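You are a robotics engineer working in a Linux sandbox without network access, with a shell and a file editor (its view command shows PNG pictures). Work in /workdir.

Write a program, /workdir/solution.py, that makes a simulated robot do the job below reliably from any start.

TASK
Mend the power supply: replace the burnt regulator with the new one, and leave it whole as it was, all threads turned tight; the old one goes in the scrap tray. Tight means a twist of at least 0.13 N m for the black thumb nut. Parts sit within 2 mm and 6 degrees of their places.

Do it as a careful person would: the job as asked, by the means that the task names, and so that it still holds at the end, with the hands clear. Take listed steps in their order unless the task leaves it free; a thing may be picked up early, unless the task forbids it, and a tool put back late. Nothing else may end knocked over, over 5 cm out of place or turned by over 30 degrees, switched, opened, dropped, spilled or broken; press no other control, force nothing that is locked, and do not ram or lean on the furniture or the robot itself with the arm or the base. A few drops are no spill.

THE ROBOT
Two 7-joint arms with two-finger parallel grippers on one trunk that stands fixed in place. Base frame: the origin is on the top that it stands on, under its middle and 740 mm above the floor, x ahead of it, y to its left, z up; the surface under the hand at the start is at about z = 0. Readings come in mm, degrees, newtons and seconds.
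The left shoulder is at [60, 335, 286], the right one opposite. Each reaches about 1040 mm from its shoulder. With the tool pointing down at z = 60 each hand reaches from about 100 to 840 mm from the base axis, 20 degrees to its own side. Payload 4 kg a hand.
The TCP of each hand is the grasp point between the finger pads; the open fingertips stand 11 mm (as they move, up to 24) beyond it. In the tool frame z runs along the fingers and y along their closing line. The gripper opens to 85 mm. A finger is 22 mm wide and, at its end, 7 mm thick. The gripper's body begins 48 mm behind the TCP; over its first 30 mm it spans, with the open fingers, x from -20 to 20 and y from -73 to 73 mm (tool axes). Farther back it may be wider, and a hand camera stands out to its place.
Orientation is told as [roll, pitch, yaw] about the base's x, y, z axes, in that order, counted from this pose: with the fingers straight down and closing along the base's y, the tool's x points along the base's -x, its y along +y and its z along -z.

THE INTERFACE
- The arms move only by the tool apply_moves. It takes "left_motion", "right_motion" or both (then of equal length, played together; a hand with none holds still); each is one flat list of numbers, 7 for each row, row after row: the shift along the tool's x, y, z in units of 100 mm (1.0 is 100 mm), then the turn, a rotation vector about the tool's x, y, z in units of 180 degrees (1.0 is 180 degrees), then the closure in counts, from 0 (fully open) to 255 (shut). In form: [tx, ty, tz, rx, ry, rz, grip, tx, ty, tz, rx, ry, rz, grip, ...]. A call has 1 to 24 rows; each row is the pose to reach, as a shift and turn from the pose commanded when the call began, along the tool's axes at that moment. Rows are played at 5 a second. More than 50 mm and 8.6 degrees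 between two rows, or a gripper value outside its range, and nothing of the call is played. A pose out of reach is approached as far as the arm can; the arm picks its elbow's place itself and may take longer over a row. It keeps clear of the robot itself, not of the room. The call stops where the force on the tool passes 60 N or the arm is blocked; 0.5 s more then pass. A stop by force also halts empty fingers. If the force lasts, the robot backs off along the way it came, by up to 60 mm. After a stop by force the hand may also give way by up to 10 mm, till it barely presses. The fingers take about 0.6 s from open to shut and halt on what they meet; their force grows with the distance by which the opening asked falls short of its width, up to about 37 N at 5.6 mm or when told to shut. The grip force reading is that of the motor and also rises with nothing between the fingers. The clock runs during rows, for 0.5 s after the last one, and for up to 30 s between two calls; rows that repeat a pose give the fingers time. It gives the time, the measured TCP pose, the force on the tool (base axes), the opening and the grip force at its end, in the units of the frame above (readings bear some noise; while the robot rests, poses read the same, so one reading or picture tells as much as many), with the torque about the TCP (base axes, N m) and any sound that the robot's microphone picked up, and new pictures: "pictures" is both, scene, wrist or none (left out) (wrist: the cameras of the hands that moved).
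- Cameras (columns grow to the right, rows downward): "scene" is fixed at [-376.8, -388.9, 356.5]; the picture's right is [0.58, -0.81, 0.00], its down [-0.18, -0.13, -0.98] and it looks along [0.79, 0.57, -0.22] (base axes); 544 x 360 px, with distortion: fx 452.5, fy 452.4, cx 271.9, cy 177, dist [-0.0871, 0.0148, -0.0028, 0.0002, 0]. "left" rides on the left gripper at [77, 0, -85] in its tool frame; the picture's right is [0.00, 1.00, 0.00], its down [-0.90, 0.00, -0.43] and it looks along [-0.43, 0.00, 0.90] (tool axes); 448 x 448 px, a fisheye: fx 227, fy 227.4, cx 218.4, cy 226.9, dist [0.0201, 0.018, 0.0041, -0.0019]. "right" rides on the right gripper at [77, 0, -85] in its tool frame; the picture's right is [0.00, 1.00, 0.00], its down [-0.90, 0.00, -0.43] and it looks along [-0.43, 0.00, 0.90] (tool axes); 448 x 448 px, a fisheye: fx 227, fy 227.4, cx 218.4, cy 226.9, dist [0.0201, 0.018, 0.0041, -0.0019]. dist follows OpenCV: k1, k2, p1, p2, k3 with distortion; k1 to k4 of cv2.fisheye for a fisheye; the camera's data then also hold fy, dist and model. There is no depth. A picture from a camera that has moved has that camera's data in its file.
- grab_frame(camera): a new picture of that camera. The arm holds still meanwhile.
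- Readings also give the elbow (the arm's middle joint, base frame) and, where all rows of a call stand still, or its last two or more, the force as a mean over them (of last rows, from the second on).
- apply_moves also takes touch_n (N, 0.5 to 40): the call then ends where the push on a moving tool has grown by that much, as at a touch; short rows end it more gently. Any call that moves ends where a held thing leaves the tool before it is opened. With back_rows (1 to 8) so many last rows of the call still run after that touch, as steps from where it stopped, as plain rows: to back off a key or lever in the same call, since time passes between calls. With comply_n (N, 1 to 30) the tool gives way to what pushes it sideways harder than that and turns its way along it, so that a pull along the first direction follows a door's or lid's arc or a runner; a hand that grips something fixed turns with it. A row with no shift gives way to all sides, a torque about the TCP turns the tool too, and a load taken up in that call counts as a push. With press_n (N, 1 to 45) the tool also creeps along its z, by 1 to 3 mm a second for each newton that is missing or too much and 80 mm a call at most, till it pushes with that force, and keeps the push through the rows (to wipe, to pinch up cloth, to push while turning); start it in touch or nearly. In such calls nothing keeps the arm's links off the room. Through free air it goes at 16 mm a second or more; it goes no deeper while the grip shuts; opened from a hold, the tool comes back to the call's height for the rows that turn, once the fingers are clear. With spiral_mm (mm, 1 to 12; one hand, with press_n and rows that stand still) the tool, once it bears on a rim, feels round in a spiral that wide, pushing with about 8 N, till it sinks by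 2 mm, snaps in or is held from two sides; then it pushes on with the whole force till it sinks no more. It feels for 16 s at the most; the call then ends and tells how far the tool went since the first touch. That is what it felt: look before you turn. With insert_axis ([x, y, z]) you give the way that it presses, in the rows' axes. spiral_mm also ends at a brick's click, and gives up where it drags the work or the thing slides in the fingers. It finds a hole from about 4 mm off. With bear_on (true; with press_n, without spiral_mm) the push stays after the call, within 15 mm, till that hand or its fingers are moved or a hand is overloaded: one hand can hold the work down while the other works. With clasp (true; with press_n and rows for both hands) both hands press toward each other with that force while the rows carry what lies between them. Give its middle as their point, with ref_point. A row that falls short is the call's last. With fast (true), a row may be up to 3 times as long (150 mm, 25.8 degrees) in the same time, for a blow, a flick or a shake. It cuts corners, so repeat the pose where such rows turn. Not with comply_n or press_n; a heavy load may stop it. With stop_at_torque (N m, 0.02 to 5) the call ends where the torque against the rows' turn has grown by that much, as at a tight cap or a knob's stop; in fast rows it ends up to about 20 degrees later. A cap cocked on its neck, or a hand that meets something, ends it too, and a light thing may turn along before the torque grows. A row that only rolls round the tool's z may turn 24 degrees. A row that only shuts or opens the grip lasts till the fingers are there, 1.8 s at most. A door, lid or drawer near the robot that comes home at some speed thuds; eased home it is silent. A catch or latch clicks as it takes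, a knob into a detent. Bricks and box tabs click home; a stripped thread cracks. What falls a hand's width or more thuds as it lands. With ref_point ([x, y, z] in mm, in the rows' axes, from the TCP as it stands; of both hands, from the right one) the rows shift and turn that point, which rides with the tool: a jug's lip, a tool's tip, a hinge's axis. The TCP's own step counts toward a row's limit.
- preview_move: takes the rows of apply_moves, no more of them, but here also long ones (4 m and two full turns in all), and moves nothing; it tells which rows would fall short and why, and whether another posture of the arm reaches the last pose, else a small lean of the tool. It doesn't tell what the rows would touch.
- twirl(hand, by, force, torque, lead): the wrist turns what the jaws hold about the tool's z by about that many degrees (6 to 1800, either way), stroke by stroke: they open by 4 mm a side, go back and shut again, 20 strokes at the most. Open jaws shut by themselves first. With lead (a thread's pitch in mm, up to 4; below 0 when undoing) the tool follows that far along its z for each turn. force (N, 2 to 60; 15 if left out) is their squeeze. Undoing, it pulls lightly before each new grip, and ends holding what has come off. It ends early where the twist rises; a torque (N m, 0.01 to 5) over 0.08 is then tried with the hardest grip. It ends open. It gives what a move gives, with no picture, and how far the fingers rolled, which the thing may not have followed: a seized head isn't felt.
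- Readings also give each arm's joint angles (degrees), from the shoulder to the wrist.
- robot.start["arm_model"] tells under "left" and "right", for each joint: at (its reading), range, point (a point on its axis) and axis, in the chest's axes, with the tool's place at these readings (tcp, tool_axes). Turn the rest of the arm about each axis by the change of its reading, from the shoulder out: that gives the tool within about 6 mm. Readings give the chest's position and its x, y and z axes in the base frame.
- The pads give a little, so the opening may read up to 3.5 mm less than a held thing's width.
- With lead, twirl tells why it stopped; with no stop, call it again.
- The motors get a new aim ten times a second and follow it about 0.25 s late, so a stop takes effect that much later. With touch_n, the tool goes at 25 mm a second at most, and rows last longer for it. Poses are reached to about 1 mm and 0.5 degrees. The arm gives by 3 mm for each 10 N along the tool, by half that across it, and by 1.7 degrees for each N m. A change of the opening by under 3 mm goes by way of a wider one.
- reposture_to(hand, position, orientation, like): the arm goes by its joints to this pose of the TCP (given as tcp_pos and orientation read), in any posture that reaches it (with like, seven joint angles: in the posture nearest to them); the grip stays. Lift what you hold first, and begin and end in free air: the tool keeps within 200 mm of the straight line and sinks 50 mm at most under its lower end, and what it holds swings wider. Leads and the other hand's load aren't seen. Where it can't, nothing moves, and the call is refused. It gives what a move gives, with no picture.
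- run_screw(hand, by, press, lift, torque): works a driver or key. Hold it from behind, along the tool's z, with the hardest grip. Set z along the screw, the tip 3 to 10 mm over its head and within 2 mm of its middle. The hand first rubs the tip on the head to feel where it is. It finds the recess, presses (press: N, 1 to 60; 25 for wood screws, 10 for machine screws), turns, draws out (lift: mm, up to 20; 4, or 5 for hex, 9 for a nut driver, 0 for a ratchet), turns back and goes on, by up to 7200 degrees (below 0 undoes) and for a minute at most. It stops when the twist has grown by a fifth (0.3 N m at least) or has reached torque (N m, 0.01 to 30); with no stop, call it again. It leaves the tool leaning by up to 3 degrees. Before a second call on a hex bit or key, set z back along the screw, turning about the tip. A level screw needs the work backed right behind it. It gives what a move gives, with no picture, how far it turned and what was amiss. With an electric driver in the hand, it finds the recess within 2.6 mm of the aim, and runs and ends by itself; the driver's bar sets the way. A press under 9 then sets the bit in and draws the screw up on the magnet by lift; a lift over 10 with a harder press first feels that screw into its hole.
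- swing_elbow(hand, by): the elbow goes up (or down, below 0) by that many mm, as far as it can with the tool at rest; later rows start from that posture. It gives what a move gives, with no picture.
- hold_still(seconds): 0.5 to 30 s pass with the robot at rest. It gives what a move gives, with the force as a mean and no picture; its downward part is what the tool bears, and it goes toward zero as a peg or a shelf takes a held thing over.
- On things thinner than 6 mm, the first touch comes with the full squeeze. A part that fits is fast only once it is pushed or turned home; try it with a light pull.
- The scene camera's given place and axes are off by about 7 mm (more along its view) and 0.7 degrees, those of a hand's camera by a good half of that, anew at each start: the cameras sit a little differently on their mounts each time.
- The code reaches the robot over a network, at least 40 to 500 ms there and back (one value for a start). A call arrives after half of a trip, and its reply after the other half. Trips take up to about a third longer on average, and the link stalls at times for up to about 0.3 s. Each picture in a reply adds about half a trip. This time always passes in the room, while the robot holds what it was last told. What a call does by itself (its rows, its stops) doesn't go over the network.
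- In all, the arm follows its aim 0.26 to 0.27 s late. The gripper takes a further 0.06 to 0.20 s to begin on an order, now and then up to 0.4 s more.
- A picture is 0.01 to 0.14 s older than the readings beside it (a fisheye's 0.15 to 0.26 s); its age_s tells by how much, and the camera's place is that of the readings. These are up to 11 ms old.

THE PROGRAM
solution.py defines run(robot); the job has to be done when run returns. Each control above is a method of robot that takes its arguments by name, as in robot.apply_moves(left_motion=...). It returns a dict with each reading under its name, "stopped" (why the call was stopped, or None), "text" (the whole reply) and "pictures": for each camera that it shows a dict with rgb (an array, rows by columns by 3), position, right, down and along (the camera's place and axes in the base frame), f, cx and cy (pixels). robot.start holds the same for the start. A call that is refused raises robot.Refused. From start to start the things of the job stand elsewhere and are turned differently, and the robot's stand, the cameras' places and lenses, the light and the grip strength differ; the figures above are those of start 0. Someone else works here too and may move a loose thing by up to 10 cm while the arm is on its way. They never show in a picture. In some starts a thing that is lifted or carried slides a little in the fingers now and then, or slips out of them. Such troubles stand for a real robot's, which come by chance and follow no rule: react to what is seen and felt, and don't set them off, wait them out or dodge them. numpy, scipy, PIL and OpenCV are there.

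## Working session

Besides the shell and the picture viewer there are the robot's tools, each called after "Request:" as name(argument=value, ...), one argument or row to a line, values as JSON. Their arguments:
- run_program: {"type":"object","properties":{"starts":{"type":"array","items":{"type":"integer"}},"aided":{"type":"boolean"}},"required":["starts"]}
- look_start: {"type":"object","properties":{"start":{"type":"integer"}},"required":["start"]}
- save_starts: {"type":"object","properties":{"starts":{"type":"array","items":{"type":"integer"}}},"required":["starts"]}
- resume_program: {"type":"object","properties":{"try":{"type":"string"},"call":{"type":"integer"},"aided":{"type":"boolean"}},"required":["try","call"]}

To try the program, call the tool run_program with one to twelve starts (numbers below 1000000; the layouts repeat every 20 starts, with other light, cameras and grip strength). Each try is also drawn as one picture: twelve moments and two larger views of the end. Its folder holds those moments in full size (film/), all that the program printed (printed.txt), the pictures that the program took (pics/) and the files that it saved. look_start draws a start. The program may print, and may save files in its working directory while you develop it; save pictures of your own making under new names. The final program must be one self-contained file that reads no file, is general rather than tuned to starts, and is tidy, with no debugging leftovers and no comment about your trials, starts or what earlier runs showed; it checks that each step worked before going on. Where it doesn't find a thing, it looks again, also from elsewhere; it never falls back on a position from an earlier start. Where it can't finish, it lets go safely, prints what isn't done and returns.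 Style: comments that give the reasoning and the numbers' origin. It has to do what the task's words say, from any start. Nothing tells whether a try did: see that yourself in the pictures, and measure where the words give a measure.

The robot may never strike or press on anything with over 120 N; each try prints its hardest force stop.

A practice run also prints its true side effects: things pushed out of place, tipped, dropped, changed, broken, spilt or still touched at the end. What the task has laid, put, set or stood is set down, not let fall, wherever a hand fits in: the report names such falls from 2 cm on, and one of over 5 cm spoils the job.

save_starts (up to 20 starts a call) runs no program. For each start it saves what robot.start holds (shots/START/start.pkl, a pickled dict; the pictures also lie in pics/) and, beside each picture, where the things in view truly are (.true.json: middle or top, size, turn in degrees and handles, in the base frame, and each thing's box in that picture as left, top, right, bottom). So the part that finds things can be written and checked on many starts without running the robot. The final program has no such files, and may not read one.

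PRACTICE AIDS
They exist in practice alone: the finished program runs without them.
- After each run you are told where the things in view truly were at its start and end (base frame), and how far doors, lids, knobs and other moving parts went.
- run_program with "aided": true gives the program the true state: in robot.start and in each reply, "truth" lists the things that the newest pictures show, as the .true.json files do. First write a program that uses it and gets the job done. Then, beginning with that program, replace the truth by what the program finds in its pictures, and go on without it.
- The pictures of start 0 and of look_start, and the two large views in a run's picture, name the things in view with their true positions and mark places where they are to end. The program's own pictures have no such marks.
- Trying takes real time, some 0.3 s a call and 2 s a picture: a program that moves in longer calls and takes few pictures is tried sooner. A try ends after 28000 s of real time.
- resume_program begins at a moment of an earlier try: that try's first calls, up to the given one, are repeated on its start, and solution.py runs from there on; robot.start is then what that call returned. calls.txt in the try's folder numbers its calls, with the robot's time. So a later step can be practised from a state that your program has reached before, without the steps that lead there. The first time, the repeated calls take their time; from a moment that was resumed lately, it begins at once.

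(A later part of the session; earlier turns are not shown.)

View /workdir/pics/a.png

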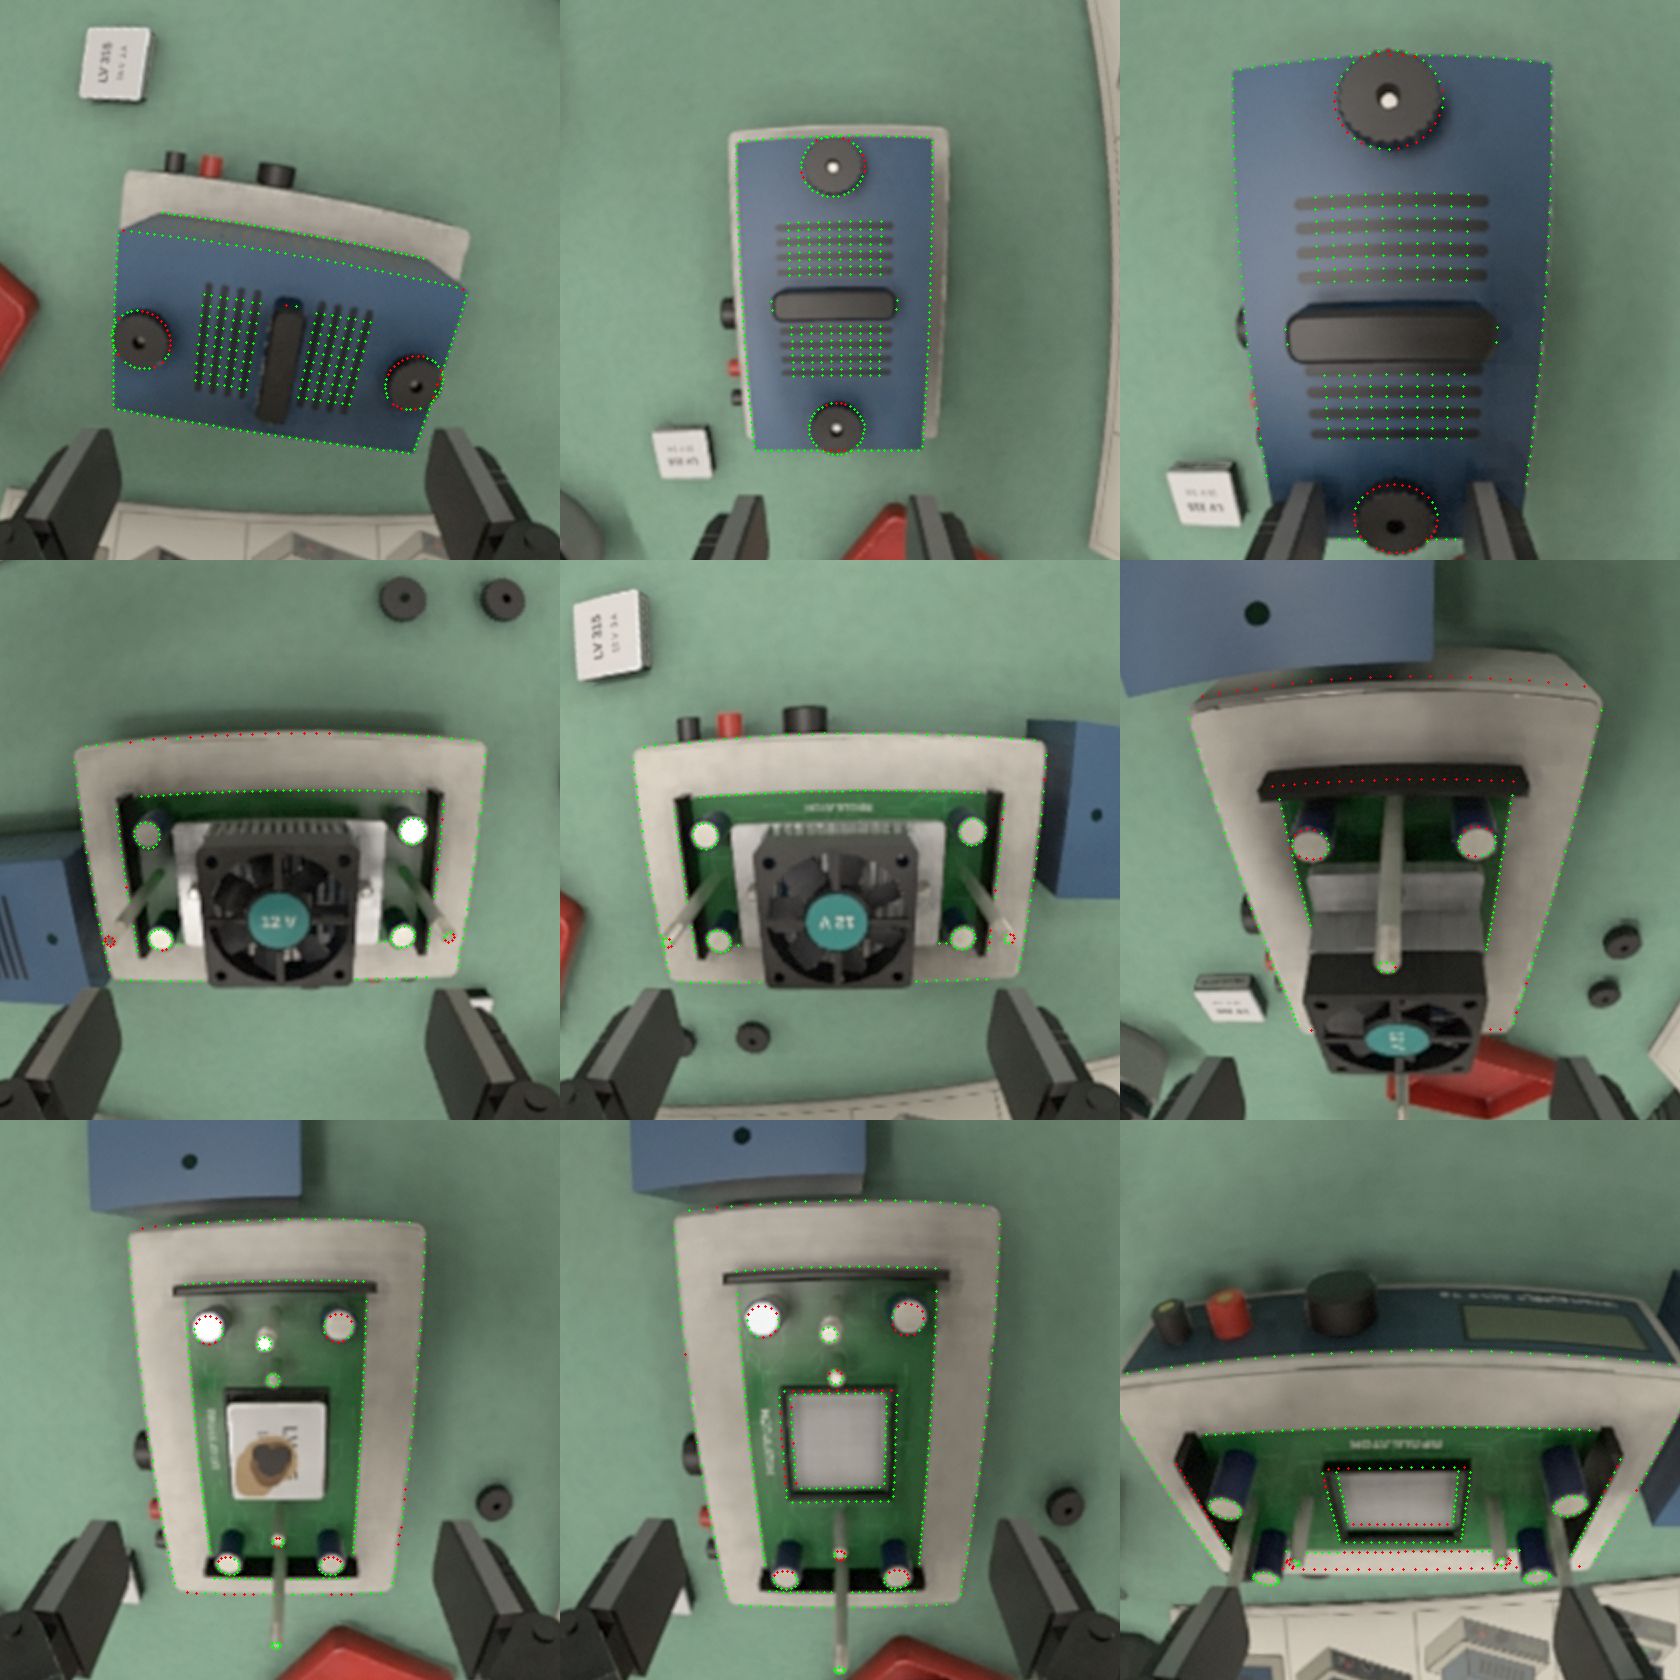

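```bash
cd /workdir; ls; ls dev; cat dev/p0_head.py; cat dev/p1_vision.py
```

```text
dev
pics
runs
shots
solution.py
start0
survey.py
e1.py
e2.py
e3.py
e4.py
e5.py
e6.py
e7.py
e8.py
g1.py
g2.py
geo.py
lib0.py
mont.py
p0_head.py
p1_vision.py
tools.py
import cv2
import numpy as np
from scipy import ndimage
from scipy.spatial.transform import Rotation


# --------------------------------------------------------------------------
# Poses: 4x4 matrices, mm and degrees
# --------------------------------------------------------------------------

TOOL_DOWN = np.diag([-1.0, 1.0, -1.0])  # tool axes at roll = pitch = yaw = 0


def pose(xyz=(0, 0, 0), yaw=0.0):
    """An upright frame at xyz, turned by yaw about the vertical."""
    c, s = np.cos(np.radians(yaw)), np.sin(np.radians(yaw))
    return np.array([[c, -s, 0, xyz[0]], [s, c, 0, xyz[1]], [0, 0, 1, xyz[2]], [0, 0, 0, 1.0]])


def twist(v):
    """The pose for a shift v[:3] and a rotation vector v[3:]."""
    T = np.eye(4)
    T[:3, :3] = cv2.Rodrigues(np.radians(np.asarray(v[3:], float)))[0]
    T[:3, 3] = v[:3]
    return T


def untwist(T):
    return np.r_[T[:3, 3], Rotation.from_matrix(T[:3, :3]).as_rotvec(degrees=True)]


def inv(T):
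    out = np.eye(4)
    out[:3, :3] = T[:3, :3].T
    out[:3, 3] = -T[:3, :3].T @ T[:3, 3]
    return out


def apply(T, points):
    return np.asarray(points, float) @ T[:3, :3].T + T[:3, 3]


def shifted(T, dx=0.0, dy=0.0, dz=0.0):
    """T moved along the base's axes."""
    return pose((dx, dy, dz)) @ T


def yaw_of(T):
    """Heading of a part or of the tool, taken from its y axis (both have it level)."""
    return float(np.degrees(np.arctan2(-T[0, 1], T[1, 1])))


def tilt_of(T):
    return float(np.degrees(np.arccos(np.clip(T[2, 2], -1, 1))))


def wrap(angle):
    return (angle + 180.0) % 360.0 - 180.0


def tool_pose(xyz, yaw):
    """The tool pointing straight down."""
    T = pose(xyz, yaw)
    T[:3, :3] = T[:3, :3] @ TOOL_DOWN
    return T


def tip_reach(gap):
    """How far the fingertips stand beyond the TCP (measured by touching the table)."""
    return float(np.interp(gap, [0, 11, 25, 38.5, 52, 65, 85], [23.9, 24.3, 23.9, 22.7, 20.5, 17.7, 10.9]))


# --------------------------------------------------------------------------
# Shapes: what a camera can see of a thing
# --------------------------------------------------------------------------

UP = (0.0, 0.0, 1.0)


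class Shape:
    """Points along a thing's edges, and solid blocks that hide what lies behind them.

    Each point has the edge's direction, the normals of the two faces that meet there (it shows
    if either faces the camera), and a shade: +1 if the left side of the edge, seen from outside,
    is the brighter one, -1 if it is the darker one, 0 if that depends on the background.
    """

    def __init__(self):
        self.table = np.zeros((0, 13))
        self.blocks = np.zeros((0, 2, 3))

    def _add(self, points, along, face1, face2, shade):
        columns = [np.broadcast_to(c, points.shape) for c in (points, along, face1, face2)]
        self.table = np.vstack([self.table, np.hstack(columns + [np.full((len(points), 1), shade)])])

    def line(self, a, b, face1=UP, face2=UP, shade=0, margin=2.0, step=3.0):
        a, b = np.array(a, float), np.array(b, float)
        length = np.linalg.norm(b - a)
        at = np.linspace(margin, length - margin, max(2, round((length - 2 * margin) / step) + 1))
        self._add(a + np.outer(at, b - a) / length, (b - a) / length, face1, face2, shade)

    def rectangle(self, half_x, half_y, z, x=0.0, face=UP, rim=True, **more):
        """A level rectangle, counter-clockwise; with rim, the edge of a body, else a print."""
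        corners = [(x + half_x, -half_y, z), (x + half_x, half_y, z), (x - half_x, half_y, z), (x - half_x, -half_y, z)]
        for i, side in enumerate([(1, 0, 0), (0, 1, 0), (-1, 0, 0), (0, -1, 0)]):
            self.line(corners[i], corners[(i + 1) % 4], face, side if rim else face, **more)

    def circle(self, x, y, z, radius, face=UP, rim=False, shade=0, step=2.0):
        at = np.linspace(0, 2 * np.pi, max(8, round(2 * np.pi * radius / step)), endpoint=False)
        out = np.stack([np.cos(at), np.sin(at), 0 * at], 1)
        self._add(np.array([x, y, z]) + radius * out, np.cross(UP, out), face, out if rim else face, shade)

    def block(self, half_x, half_y, z0, z1, x=0.0, y=0.0):
        self.blocks = np.vstack([self.blocks, [[[x - half_x, y - half_y, z0], [x + half_x, y + half_y, z1]]]])


def hand_shape(gap):
    """The gripper as blocks in the tool frame: pads, the links behind them, and the body."""
    shape, tip = Shape(), tip_reach(gap)
    for side in (-1, 1):
        shape.block(12.5, 8, tip - 45, tip + 1, y=side * (gap / 2 + 7))
        shape.block(14, 25, tip - 70, tip - 40, y=side * (gap / 2 + 24))
        shape.block(21, 25, -100, tip - 50, y=side * (gap / 2 + 22))
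    shape.block(22, 50, -100, tip - 60 - 0.3 * (85 - gap))
    return shape


# --------------------------------------------------------------------------
# Pictures and fitting shapes to them
# --------------------------------------------------------------------------

class View:
    """One picture of a hand's fisheye camera.

    mount is the hand's shared, calibrated correction of the camera's given place; things is what
    else stands in the scene, as (shape, pose) pairs, and can hide an edge.
    """

    def __init__(self, picture, mount, tool, gap, things=()):
        self.rgb = picture["rgb"].astype(np.float32)
        self.given = np.eye(4)
        axes = np.array([picture["right"], picture["down"], picture["along"]], float).T
        self.given[:3, :3] = Rotation.from_matrix(axes).as_matrix()
        self.given[:3, 3] = picture["position"]
        self.focal = np.array([picture["f"], picture["fy"]], float)
        self.centre = np.array([picture["cx"], picture["cy"]], float)
        self.dist = np.array(picture["dist"], float)
        self.mount, self.tool = mount, tool
        self.hiders = [(hand_shape(gap), tool)] + list(things)

    def camera(self):
        return self.given @ twist(self.mount)

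    def pixels(self, points):
        """Pixels of points in the camera's frame (OpenCV's fisheye model)."""
        r = np.hypot(points[..., 0], points[..., 1]) + 1e-9
        angle = np.arctan2(r, points[..., 2])
        k, a2 = self.dist, angle * angle
        bent = angle * (1 + a2 * (k[0] + a2 * (k[1] + a2 * (k[2] + a2 * k[3]))))
        return points[..., :2] * (bent / r)[..., None] * self.focal + self.centre

    def project(self, points):
        return self.pixels(apply(inv(self.camera()), points))

    def sees(self, points, more_hiders=(), margin=6):
        """Which base-frame points lie in the lens's round image and behind no block."""
        px = self.project(points)
        size = np.array(self.rgb.shape[1::-1])
        seen = np.all((px > margin) & (px < size - 1 - margin), -1)
        seen &= np.linalg.norm(px - self.centre, axis=-1) < 1.08 * self.focal[0]
        eye = self.camera()[:3, 3]
        for shape, T in [*self.hiders, *more_hiders]:
            start = apply(inv(T), eye)
            ray = apply(inv(T), points) - start + 1e-9
            for low, high in shape.blocks:
                a, b = (low - start) / ray, (high - start) / ray
                enter, leave = np.minimum(a, b).max(-1), np.maximum(a, b).min(-1)
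                seen &= ~((enter < leave) & (leave > 0) & (enter < 0.99))
        return seen

    def colours(self, px):
        px = np.asarray(px, np.float32).reshape(len(px), -1, 2)
        return cv2.remap(self.rgb, px, None, cv2.INTER_CUBIC, borderMode=cv2.BORDER_REPLICATE)

    def visible_edges(self, shape, T):
        points = apply(T, shape.table[:, :3])
        to_eye = apply(inv(T), self.camera()[:3, 3]) - shape.table[:, :3]
        to_eye /= np.linalg.norm(to_eye, axis=1, keepdims=True)
        facing = np.maximum((to_eye * shape.table[:, 6:9]).sum(1), (to_eye * shape.table[:, 9:12]).sum(1))
        return np.flatnonzero((facing > 0.12) & self.sees(points, [(shape, T)]))


class Edges:
    """For each visible edge point of a shape, the picture's colour steps within reach px of it."""

    KEEP = 4  # candidates for each point

    def __init__(self, view, shape, T, reach):
        self.view, self.index = view, view.visible_edges(shape, T)
        table = shape.table[self.index]
        self.points = table[:, :3]
        self.px = view.project(apply(T, self.points))
        along = view.project(apply(T, self.points + 0.2 * table[:, 3:6])) - self.px
        along /= np.linalg.norm(along, axis=1, keepdims=True) + 1e-9
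        self.normal = np.stack([along[:, 1], -along[:, 0]], 1)  # to the edge's left
        self.offset = self.strength = np.zeros((0, self.KEEP))
        if not len(table):
            return
        at = np.arange(-reach - 1.5, reach + 1.6, 0.5)
        across = self.px[:, None] + at[None, :, None] * self.normal[:, None]
        profile = sum(view.colours(across + k * along[:, None]) for k in (-1, 0, 1)) / 3
        step = profile[:, 2:] - profile[:, :-2]
        size = np.linalg.norm(step, axis=2)
        size[step.sum(2) * table[:, 12:13] < 0] = 0
        left, mid, right = size[:, :-2], size[:, 1:-1], size[:, 2:]
        # Steps are weighed against the brightness around them, so that shadow does not hide them.
        contrast = mid / (profile[:, 2:-2].mean(2) + 25)
        contrast[(mid < left) | (mid <= right) | (contrast < 0.05)] = 0
        exact = at[2:-2] + 0.25 * (left - right) / np.minimum(left - 2 * mid + right, -1e-6)
        best = np.argsort(-contrast, axis=1)[:, :self.KEEP]
        self.offset = np.take_along_axis(exact, best, 1)
        self.strength = np.minimum(np.take_along_axis(contrast, best, 1) / 0.25, 1)

    def place(self, T, camera):
        """Where the points fall along their normals if the thing is at T."""
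        return ((self.view.pixels(apply(inv(camera) @ T, self.points)) - self.px) * self.normal).sum(1)

    def match(self, placed, scale):
        """Each point's miss against its likeliest candidate, and a robust weight for it."""
        miss = self.offset - placed[:, None]
        weight = self.strength / (1 + (miss / scale) ** 2) ** 2
        best = weight.argmax(1)[:, None]
        return np.take_along_axis(miss, best, 1)[:, 0], np.take_along_axis(weight, best, 1)[:, 0]


class Fit:
    """A fitted pose; score is the share of the visible edge points that lie on a colour step."""

    def __init__(self, T, score, count):
        self.pose, self.score, self.count = T, score, count


FLAT = (30, 30, 0, 0, 0, 30)  # a thing that stands on a known level: x, y and yaw are free
FREE = (30, 30, 30, 30, 30, 30)
MOUNT_SPREAD = (4, 4, 4, 0.5, 0.5, 0.5)  # a little over the stated error of a hand camera's place


def fit(views, shape, T, spread=FLAT, reaches=(5, 2.5), calibrate=False):
    """Move a shape from the pose T until its edges lie on the pictures' colour steps.

    spread tells how far the thing may plausibly be from T, along and about its own axes (0 holds
    that axis). With calibrate, the camera's mount is fitted too, and changed in place.
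    """
    mount = views[0].mount
    spread = np.r_[spread, MOUNT_SPREAD if calibrate else np.zeros(6)]
    free = np.flatnonzero(spread)
    x = np.r_[np.zeros(6), mount]

    def placed(x):
        at, on_hand = T @ twist(x[:6]), twist(x[6:])
        return [e.place(at, e.view.given @ on_hand) for e in edges]

    def matched(now, scale):
        return [np.concatenate(v) for v in zip(*[e.match(p, scale) for e, p in zip(edges, now)])]

    for reach in reaches:
        edges = [Edges(view, shape, T @ twist(x[:6]), reach) for view in views]
        now = placed(x)
        slopes = np.stack([np.concatenate(placed(x + 0.01 * np.eye(12)[i])) - np.concatenate(now) for i in free], 1) / 0.01
        for scale in np.geomspace(0.8 * reach, 0.2 * reach + 0.2, 6):
            miss, weight = matched(now, scale)
            normal = slopes.T @ (slopes * weight[:, None]) + np.diag(spread[free] ** -2.0)
            x[free] += np.linalg.solve(normal, slopes.T @ (weight * miss) - x[free] / spread[free] ** 2)
            now = placed(x)
        mount[:] = x[6:]
    miss, weight = matched(now, 1.0)
    on_edge = (np.abs(miss) < 0.8) & (weight > 0.15)
    return Fit(T @ twist(x[:6]), float(on_edge.sum() / max(len(miss), 12)), len(miss))
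```

```bash
cd /workdir; cat dev/lib0.py; cat dev/tools.py; cat dev/geo.py; cat dev/g2.py; nproc; free -g
```

```text
import numpy as np, cv2, json, pickle
from scipy.spatial.transform import Rotation as Rot
R0 = np.diag([-1.0, 1.0, -1.0])
def rpy2R(o): return Rot.from_euler('xyz', o, degrees=True).as_matrix() @ R0
def R2rpy(R): return Rot.from_matrix(R @ R0).as_euler('xyz', degrees=True)
def down(yaw, pitch=0): 
    return Rot.from_euler('z', yaw, degrees=True).as_matrix() @ Rot.from_euler('y', pitch, degrees=True).as_matrix() @ R0
class Arm:
    def __init__(s, robot, side):
        s.r, s.side = robot, side
        s.last = robot.start
        s.grip = int(round(np.clip((85-robot.start[side+'_finger_gap'])/85*255,0,255)))
        if s.grip<4: s.grip=0
        s.sync()
    def sync(s):
        s.p = np.array(s.last[s.side+'_tcp_pos'], float); s.R = rpy2R(s.last[s.side+'_orientation'])
    def get(s,k): return s.last[s.side+'_'+k]
    def show(s,tag=''):
        print(tag, 't',s.last['t'],'p',s.get('tcp_pos'),'o',s.get('orientation'),'F',s.get('ft_force'),'T',s.get('torque'),'gap',s.get('finger_gap'),'gf',s.get('finger_force'),'stop',s.last['stopped'])
    def go(s, p=None, R=None, grip=None, step=30, rstep=8, hold=0, pictures='none', **kw):
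        p = s.p if p is None else np.array(p, float); R = s.R if R is None else R
        if grip is not None: s.grip = grip
        while True:
            d = s.R.T @ (p - s.p); w = Rot.from_matrix(s.R.T @ R).as_rotvec(degrees=True)
            n = max(1, int(np.ceil(max(np.linalg.norm(d)/step, np.linalg.norm(w)/rstep))))
            m = min(n, 24-hold); rows=[]
            for i in list(range(1, m+1))+([m]*hold if m==n else []):
                rows += list(d*i/n/100)+list(w*i/n/180)+[s.grip]
            s.last = s.r.apply_moves(**{s.side+'_motion':[float(x) for x in rows]}, pictures=pictures if m==n else 'none', **kw)
            if s.last['stopped'] or kw:
                s.sync(); return s.last
            s.p = s.p + s.R @ d*m/n; s.R = s.R @ Rot.from_rotvec(w*m/n, degrees=True).as_matrix()
            if m == n: return s.last
    def snap(s):
        r = s.r.grab_frame(camera=s.side)
        return r['pictures'][s.side]
    def look(s, target, dist, R):
        cam = np.array([77,0,-85.]); along=np.array([-0.43,0,0.9028])
        s.go(np.array(target)-R@(cam+dist*along), R, hold=1)
        return s.snap()
    def fine(s, p, R=None, n=3, tol=0.3, **kw):
        p=np.array(p,float); s.go(p,R,hold=1,**kw)
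        for i in range(n):
            e=p-np.array(s.get('tcp_pos'))
            print('   err',e.round(2))
            if np.linalg.norm(e)<tol: break
            s.go(s.p+e,hold=1)
    def call(s,name,**kw):
        s.last=getattr(s.r,name)(hand=s.side,**kw); s.sync()
        print(name,kw,[l for l in s.last['text'].split('\n') if not l.startswith(('left_','right_','chest'))]); s.show()
        return s.last
def truth(r):
    for t in r.get('truth',[]):
        if not t['name'].startswith(('osc','tool','fifth','sixth','power supply leaf')): print('     T',{k:v for k,v in t.items() if k!='box'})
def cnt(gap): return int(round(np.clip((85-gap)/85*255,0,255)))
def rows(a, rr, **kw):
    a.last=a.r.apply_moves(**{a.side+'_motion':[float(x) for r in rr for x in r]}, **kw)
    return a.last
def roll(a, ang, grip, dz=0, pre=None, **kw):
    n=int(np.ceil(abs(ang)/23.9)); rr=[[0,0,0,0,0,0,grip]]
    rr+=[[0,0,dz*i/n/100,0,0,ang*i/n/180,grip] for i in range(1,n+1)]
    rows(a,rr,**kw); a.grip=grip
    if a.last['stopped']: a.sync()
    else:
        a.p=a.p+a.R[:,2]*dz; a.R=a.R@Rot.from_euler('z',ang,degrees=True).as_matrix()
    a.show(f'roll {ang}'); print('    J',a.get('joint angles'),a.last.get(a.side+" joints allow a turn about the tool's z of"))
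def undo(a, first=0):
    for k in range(first,16):
        roll(a,-330,255,dz=-0.7)
        p=a.p.copy(); R=a.R.copy(); z0=a.get('tcp_pos')[2]
        rows(a,[[0,0,-0.02,0,0,0,255]]*3); a.p=a.p+[0,0,2]
        print(k,'pull dz',round(a.get('tcp_pos')[2]-z0,2),'F',a.get('mean force'))
        if a.get('mean force')[2]>-2.0:
            rows(a,[[0,0,-0.02,0,0,0,255]]*3); a.p=a.p+[0,0,2]
            print(k,'pull2 dz',round(a.get('tcp_pos')[2]-z0,2),'F',a.get('mean force'))
            if a.get('mean force')[2]>-2.0: return True
        a.go(p)
        roll(a,330,cnt(34))
def setdown(a,xy,z,gap):
    a.go([a.p[0],a.p[1],200],step=20); a.go([xy[0],xy[1],200]); a.snap()
    a.go([xy[0],xy[1],z+8]); a.go([xy[0],xy[1],z-8],step=2,touch_n=3); a.show('setdown')
    a.go(grip=cnt(gap)); a.go([xy[0],xy[1],100]); r=a.r.grab_frame(camera=a.side); truth(r)
    a.go([xy[0],xy[1],200])
import builtins
_log=open('log.txt','w')
def print(*a): builtins.print(*a,file=_log); _log.flush()
def truth(r):
    for t in r.get('truth',[]):
        if not t['name'].startswith(('osc','tool','fifth','sixth','power supply leaf','scrap')): print('     T',t['name'],t.get('centre',t.get('top')),t.get('size'),t.get('yaw'),t.get('tilt'),t.get('foot_top_z'),t.get('handles',''))
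def yawto(a,yaw,p=None):
    cur=R2rpy(a.R)[2]; d=(yaw-cur+180)%360-180
    lim=a.last.get(a.side+" joints allow a turn about the tool's z of")
    if lim and not (lim[1]<=-d<=lim[0]): d-=360*np.sign(d)
    if abs(d)>10: roll(a,-d,a.grip)
    a.go(p,down(yaw))
def tsnap(a):
    truth(a.r.grab_frame(camera=a.side))
def truth(r,only=None):
    for t in r.get('truth',[]):
        if only and not any(o in t['name'] for o in only): continue
        if not t['name'].startswith(('osc','tool','fifth','sixth','power supply leaf','scrap')): print('     T',t['name'],t.get('centre',t.get('top')),t.get('size'),t.get('yaw'),t.get('tilt'),t.get('foot_top_z'),t.get('handles',''))
def tsnap(a,*only):
    truth(a.r.grab_frame(camera=a.side),only)
def extra(r): return [l for l in r['text'].split('\n') if not l.startswith(('left','right','chest','t:'))]
def show(s,tag=''):
    print(tag, 't',s.last['t'],'p',s.get('tcp_pos'),'o',s.get('orientation'),'F',s.last.get(s.side+'_mean force',s.get('ft_force')),'T',s.get('torque'),'gap',s.get('finger_gap'),(s.last['stopped'] or '')[:60])
Arm.show=show
def touch(a,z,n=4,step=2):
    p=a.p.copy(); R=a.R.copy(); a.go([p[0],p[1],z],step=step,touch_n=n)
    a.p=np.array([p[0],p[1],a.get('tcp_pos')[2] if a.last['stopped'] else z]); a.R=R
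def centre(a,p,n=4,tol=0.45):
    p=np.array(p,float); a.go(p,hold=1)
    for i in range(n):
        e=p-np.array(a.get('tcp_pos')); e[2]=0
        print('    err',e.round(2))
        if np.linalg.norm(e)<tol: break
        a.go(a.p+0.8*e)
def insert(a,xy,z,depth,tag):
    centre(a,[*xy,z+depth+3]); tsnap(a,tag)
    touch(a,z-4); a.show(f'{tag} down (seat {z})')
    if a.get('tcp_pos')[2]>z+1.5:
        r=rows(a,[[0,0,0,0,0,0,a.grip]]*3,press_n=10,spiral_mm=4); a.sync(); a.show('spiral'); print(extra(r))
    tsnap(a,tag,'case')
import sys,glob,json
exec(''.join(open(f).read() for f in sorted(glob.glob('/workdir/dev/p[0-3]_*.py'))))
from geo import load, ortho
CAM=np.eye(4); CAM[:3,:3]=np.array([[0,1,0],[-0.9027,0,-0.4302],[-0.4302,0,0.9027]]).T; CAM[:3,3]=[77,0,-85]
def mkview(f,mount,gap=85,things=()):
    p=load(f); v=View(p,mount,np.eye(4),gap,things); v.tool=v.given@inv(CAM); v.hiders[0]=(hand_shape(gap),v.tool); v.name=f; return v
def draw(v,items,sc=3,crop=None,size=200):
    im=cv2.resize((255*(v.rgb[:,:,::-1]/255)**0.7).astype(np.uint8),None,fx=sc,fy=sc,interpolation=cv2.INTER_CUBIC)
    for shape,T in items:
        e=Edges(v,shape,T,2.5); miss,w=e.match(np.zeros(len(e.px)),1.0)
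        for p,m,ww in zip(e.px,miss,w):
            cv2.circle(im,tuple(int(round(c)) for c in (p+0.5)*sc-0.5),1,(0,255,0) if abs(m)<0.8 and ww>0.15 else (0,0,255),-1)
    if crop is None:
        c=np.clip(v.project(items[0][1][:3,3]),size/2,448-size/2).astype(int); crop=(c[0]-size//2,c[1]-size//2,c[0]+size//2,c[1]+size//2)
    return im[crop[1]*sc:crop[3]*sc,crop[0]*sc:crop[2]*sc]
def tile(ims,cols,out='/workdir/pics/a.png'):
    H=max(i.shape[0] for i in ims);W=max(i.shape[1] for i in ims)
    ims=[np.pad(i,((0,H-i.shape[0]),(0,W-i.shape[1]),(0,0))) for i in ims]
    while len(ims)%cols: ims.append(np.zeros_like(ims[0]))
    cv2.imwrite(out,np.vstack([np.hstack(ims[i:i+cols]) for i in range(0,len(ims),cols)]))
def P(T): return np.r_[T[:3,3],yaw_of(T),tilt_of(T)].round(2)
np.set_printoptions(suppress=True,linewidth=170)
import numpy as np, cv2, json
from scipy.spatial.transform import Rotation as Rot
def load(f):
    d=json.load(open(f.replace('.png','.json'))); d['rgb']=cv2.imread(f)[:,:,::-1].copy(); return d
def proj(pic,P,m=np.zeros(6)):
    A=np.array([pic['right'],pic['down'],pic['along']]).T
    pos=np.array(pic['position'])+A@m[:3]; A=A@Rot.from_rotvec(m[3:],degrees=True).as_matrix()
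    c=(P-pos)@A; r=np.hypot(c[...,0],c[...,1])+1e-9; t=np.arctan2(r,c[...,2]); k=pic['dist']; t2=t*t
    s=t*(1+t2*(k[0]+t2*(k[1]+t2*(k[2]+t2*k[3]))))/r
    return np.stack([pic['f']*s*c[...,0]+pic['cx'],pic['fy']*s*c[...,1]+pic['cy']],-1)
def ortho(pic,x,y,yaw,z,hx,hy,res,m=np.zeros(6),grid=10):
    u,v=np.meshgrid(np.arange(-hx,hx,res),np.arange(hy,-hy,-res)); c,s=np.cos(np.radians(yaw)),np.sin(np.radians(yaw))
    P=np.stack([x+c*u-s*v,y+s*u+c*v,np.full_like(u,z)],-1); q=proj(pic,P,m).astype(np.float32)
    im=cv2.remap(pic['rgb'],q[...,0],q[...,1],cv2.INTER_CUBIC)[:,:,::-1]
    im=(255*(im/255.)**0.7).astype(np.uint8).copy()
    if grid:
        for a in range(-int(hx//grid)*grid,int(hx),grid):
            for b in range(-int(hy//grid)*grid,int(hy),grid):
                cv2.circle(im,(int(round((a+hx)/res)),int(round((hy-b)/res))),1,(0,0,255) if a and b else (0,255,255),-1)
    return im
from tools import *
def geofit(build,g,sets,mount,free,reaches=(3,2,1.5),cal=False,posefree=(0,1,5)):
    """sets: list of (views,T0); shared geometry, pose per set"""
    names=list(free); x=np.r_[[g[n] for n in names],np.zeros(6*len(sets)),mount]; ng=len(names)
    idx=list(range(ng))+[ng+6*i+k for i in range(len(sets)) for k in posefree]+(list(range(len(x)-6,len(x))) if cal else [])
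    def sh(x): return build({**g,**dict(zip(names,x[:ng]))})
    for reach in reaches:
        s=sh(x); n0=len(s.table); mount[:]=x[-6:]
        E=[(i,Edges(v,s,T@twist(x[ng+6*i:ng+6*i+6]),reach)) for i,(vs,T) in enumerate(sets) for v in vs]
        x0=x.copy()
        def placed(x):
            s=sh(x); out=[]
            if len(s.table)!=n0: return None
            for i,e in E:
                e.points=s.table[e.index,:3]; out.append(e.place(sets[i][1]@twist(x[ng+6*i:ng+6*i+6]),e.view.given@twist(x[-6:])))
            return np.concatenate(out)
        p0=placed(x); J=[]
        for k in idx:
            for h in (0.002,-0.002):
                p=placed(x+h*np.eye(len(x))[k])
                if p is not None: J.append((p-p0)/h); break
        J=np.array(J).T; cuts=np.cumsum([len(e.px) for _,e in E])[:-1]; d=np.zeros(len(idx))
        for sc in np.geomspace(0.7*reach,0.5,8):
            now=np.split(p0+J@d,cuts); miss,w=[np.concatenate(v) for v in zip(*[e.match(p,sc) for (_,e),p in zip(E,now)])]
            d+=np.linalg.solve(J.T@(J*w[:,None])+0.05*np.eye(len(d)),J.T@(w*miss))
        x[idx]+=d
    mount[:]=x[-6:]; g.update(zip(names,x[:ng]))
    print({n:round(float(g[n]),2) for n in names},'mount',mount.round(2),'rms',np.sqrt((w*miss**2).sum()/w.sum()).round(2))
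    Ts=[T@twist(x[ng+6*i:ng+6*i+6]) for i,(vs,T) in enumerate(sets)]
    print(' poses',[P(T)[:4].tolist() for T in Ts])
    return sh(x),Ts
def cover(g):
    s=Shape(); s.rectangle(g['hx'],g['hy'],103); s.block(65,37,48,102.5); s.rectangle(g['hx'],g['hy'],g['zb'],face=(0,0,-1))
    for x in (12,18,24,30):
        for sg in (-1,1):
            c=sg*(g['s0']+(x-12)/6*g['sp'])
            s.line((c+g['sw'],-20,103),(c+g['sw'],20,103),shade=-1,step=4); s.line((c-g['sw'],20,103),(c-g['sw'],-20,103),shade=-1,step=4)
    s.block(6,22,103,119.5); s.rectangle(g['gx'],g['gy'],g['gz'],shade=-1,margin=4)
    if g['nuts']:
        for x in (-1,1): s.circle(x*g['nx'],0,g['nz'],g['nr'],rim=True,shade=-1); s.block(8,8,103,114,x=x*52)
    else:
        for x in (-1,1): s.circle(x*g['nx'],0,103,g['hr'],shade=-1)
    return s
def case(g):
    s=Shape(); s.rectangle(g['cx'],g['cy'],g['cz'],shade=1,margin=6,step=5); s.block(84,54,0,45)
    s.line((58,g['py'],g['pz']),(-58,g['py'],g['pz']),shade=-1); s.line((-58,-g['py'],g['pz']),(58,-g['py'],g['pz']),shade=-1)
    for sg in (-1,1):
        s.line((sg*g['rx'],-sg*33,g['rz']),(sg*g['rx'],sg*33,g['rz']),shade=-1); s.block(1.2,35,46,g['rz']-0.5,x=sg*61.5)
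        for sy in (-1,1): s.circle(sg*g['kx'],sy*g['ky'],g['kz'],g['kr'],shade=1); s.block(4.5,4.5,48,g['kz']-1,x=sg*50,y=sy*22.5)
        s.circle(sg*g['tx'],0,g['tz'],g['tr'],shade=1,step=1.5); s.block(2,2,48,108,x=sg*52)
    lv=g['level']
    if lv<=1:
        for sg in (-1,1): s.circle(sg*g['qx'],0,g['qz'],g['qr'],shade=1,step=1.5); s.block(2,2,48,72,x=sg*32)
    if lv==0:
        s.rectangle(g['ax'],g['ay'],48,rim=False,shade=1); s.rectangle(g['ox'],g['oy'],g['oz'],shade=-1)
        for sg in (-1,1): s.block(1,20,48,53,x=sg*22); s.block(22,1,48,53,y=sg*20)
    if lv>=1: s.block(20,18,48,62)
    if lv>=2: s.block(39,25,62,68); s.block(25,25,62,83)
    if lv>=3: s.block(25,25,83,98)
    return s
if __name__=='__main__':
    m=np.array([4.43,3.,1.9,0.48,0.02,0.32]); T=pose((290.7,147.3,0),-100)
    V=lambda n,gap=85:mkview(f'../runs/{n[:3]}_start0/pics/{n[4:]}_right.png',m,gap)
    g=dict(hx=66,hy=38,zb=48,s0=12,sp=6,sw=1.35,gx=6,gy=22.5,gz=119,nx=52,nz=115,nr=11,nuts=1,hr=3)
    vs=[V('004/018'),V('004/000')]+[V(f'005/0{n}',38) for n in (44,50,55,58)]
    s,Ts=geofit(cover,g,[(vs,T)],m,'hx hy zb s0 sp sw gx gy gz nx nz nr'.split(),cal=True)
    ims=[draw(v,[(s,Ts[0])],2,size=280) for v in vs[::2]]
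    g=dict(cx=85,cy=55,cz=47,py=33.5,pz=48,rx=63,rz=59,kx=50,ky=22.5,kz=68,kr=5.3,tx=52,tz=110,tr=2,qx=32,qz=76,qr=2,ax=19.5,ay=17.5,ox=23,oy=20.5,oz=53.5,level=3)
    common='cx cy cz py pz rx rz kx ky kz kr tx tz tr'.split()
    v3=[V(f'009/{n}') for n in (164,169,174,180,185)]
    v1=[V('010/239'),V('010/246'),V('011/243')]
    g['level']=3; s,Ts=geofit(case,g,[(v3,T)],m.copy() if 0 else m,common,reaches=(4,3,2,1.5))
    ims+=[draw(v,[(s,Ts[0])],2,size=280) for v in v3[::2]]
    g['level']=1; s,Ts=geofit(case,g,[(v1,T)],m,common+['qx','qz','qr'],reaches=(4,3,2,1.5))
    ims+=[draw(v,[(s,Ts[0])],2,size=280) for v in v1[:1]]
    g['level']=0; v0=[V('011/237'),V('011/243')]; s,Ts=geofit(case,g,[(v0,T)],m,'ax ay ox oy oz'.split())
    ims+=[draw(v,[(s,Ts[0])],2,size=280) for v in v0]
    tile(ims,3)
2
               total        used        free      shared  buff/cache   available
Mem:               3           0           3           0           0           3
Swap:              0           0           0
```

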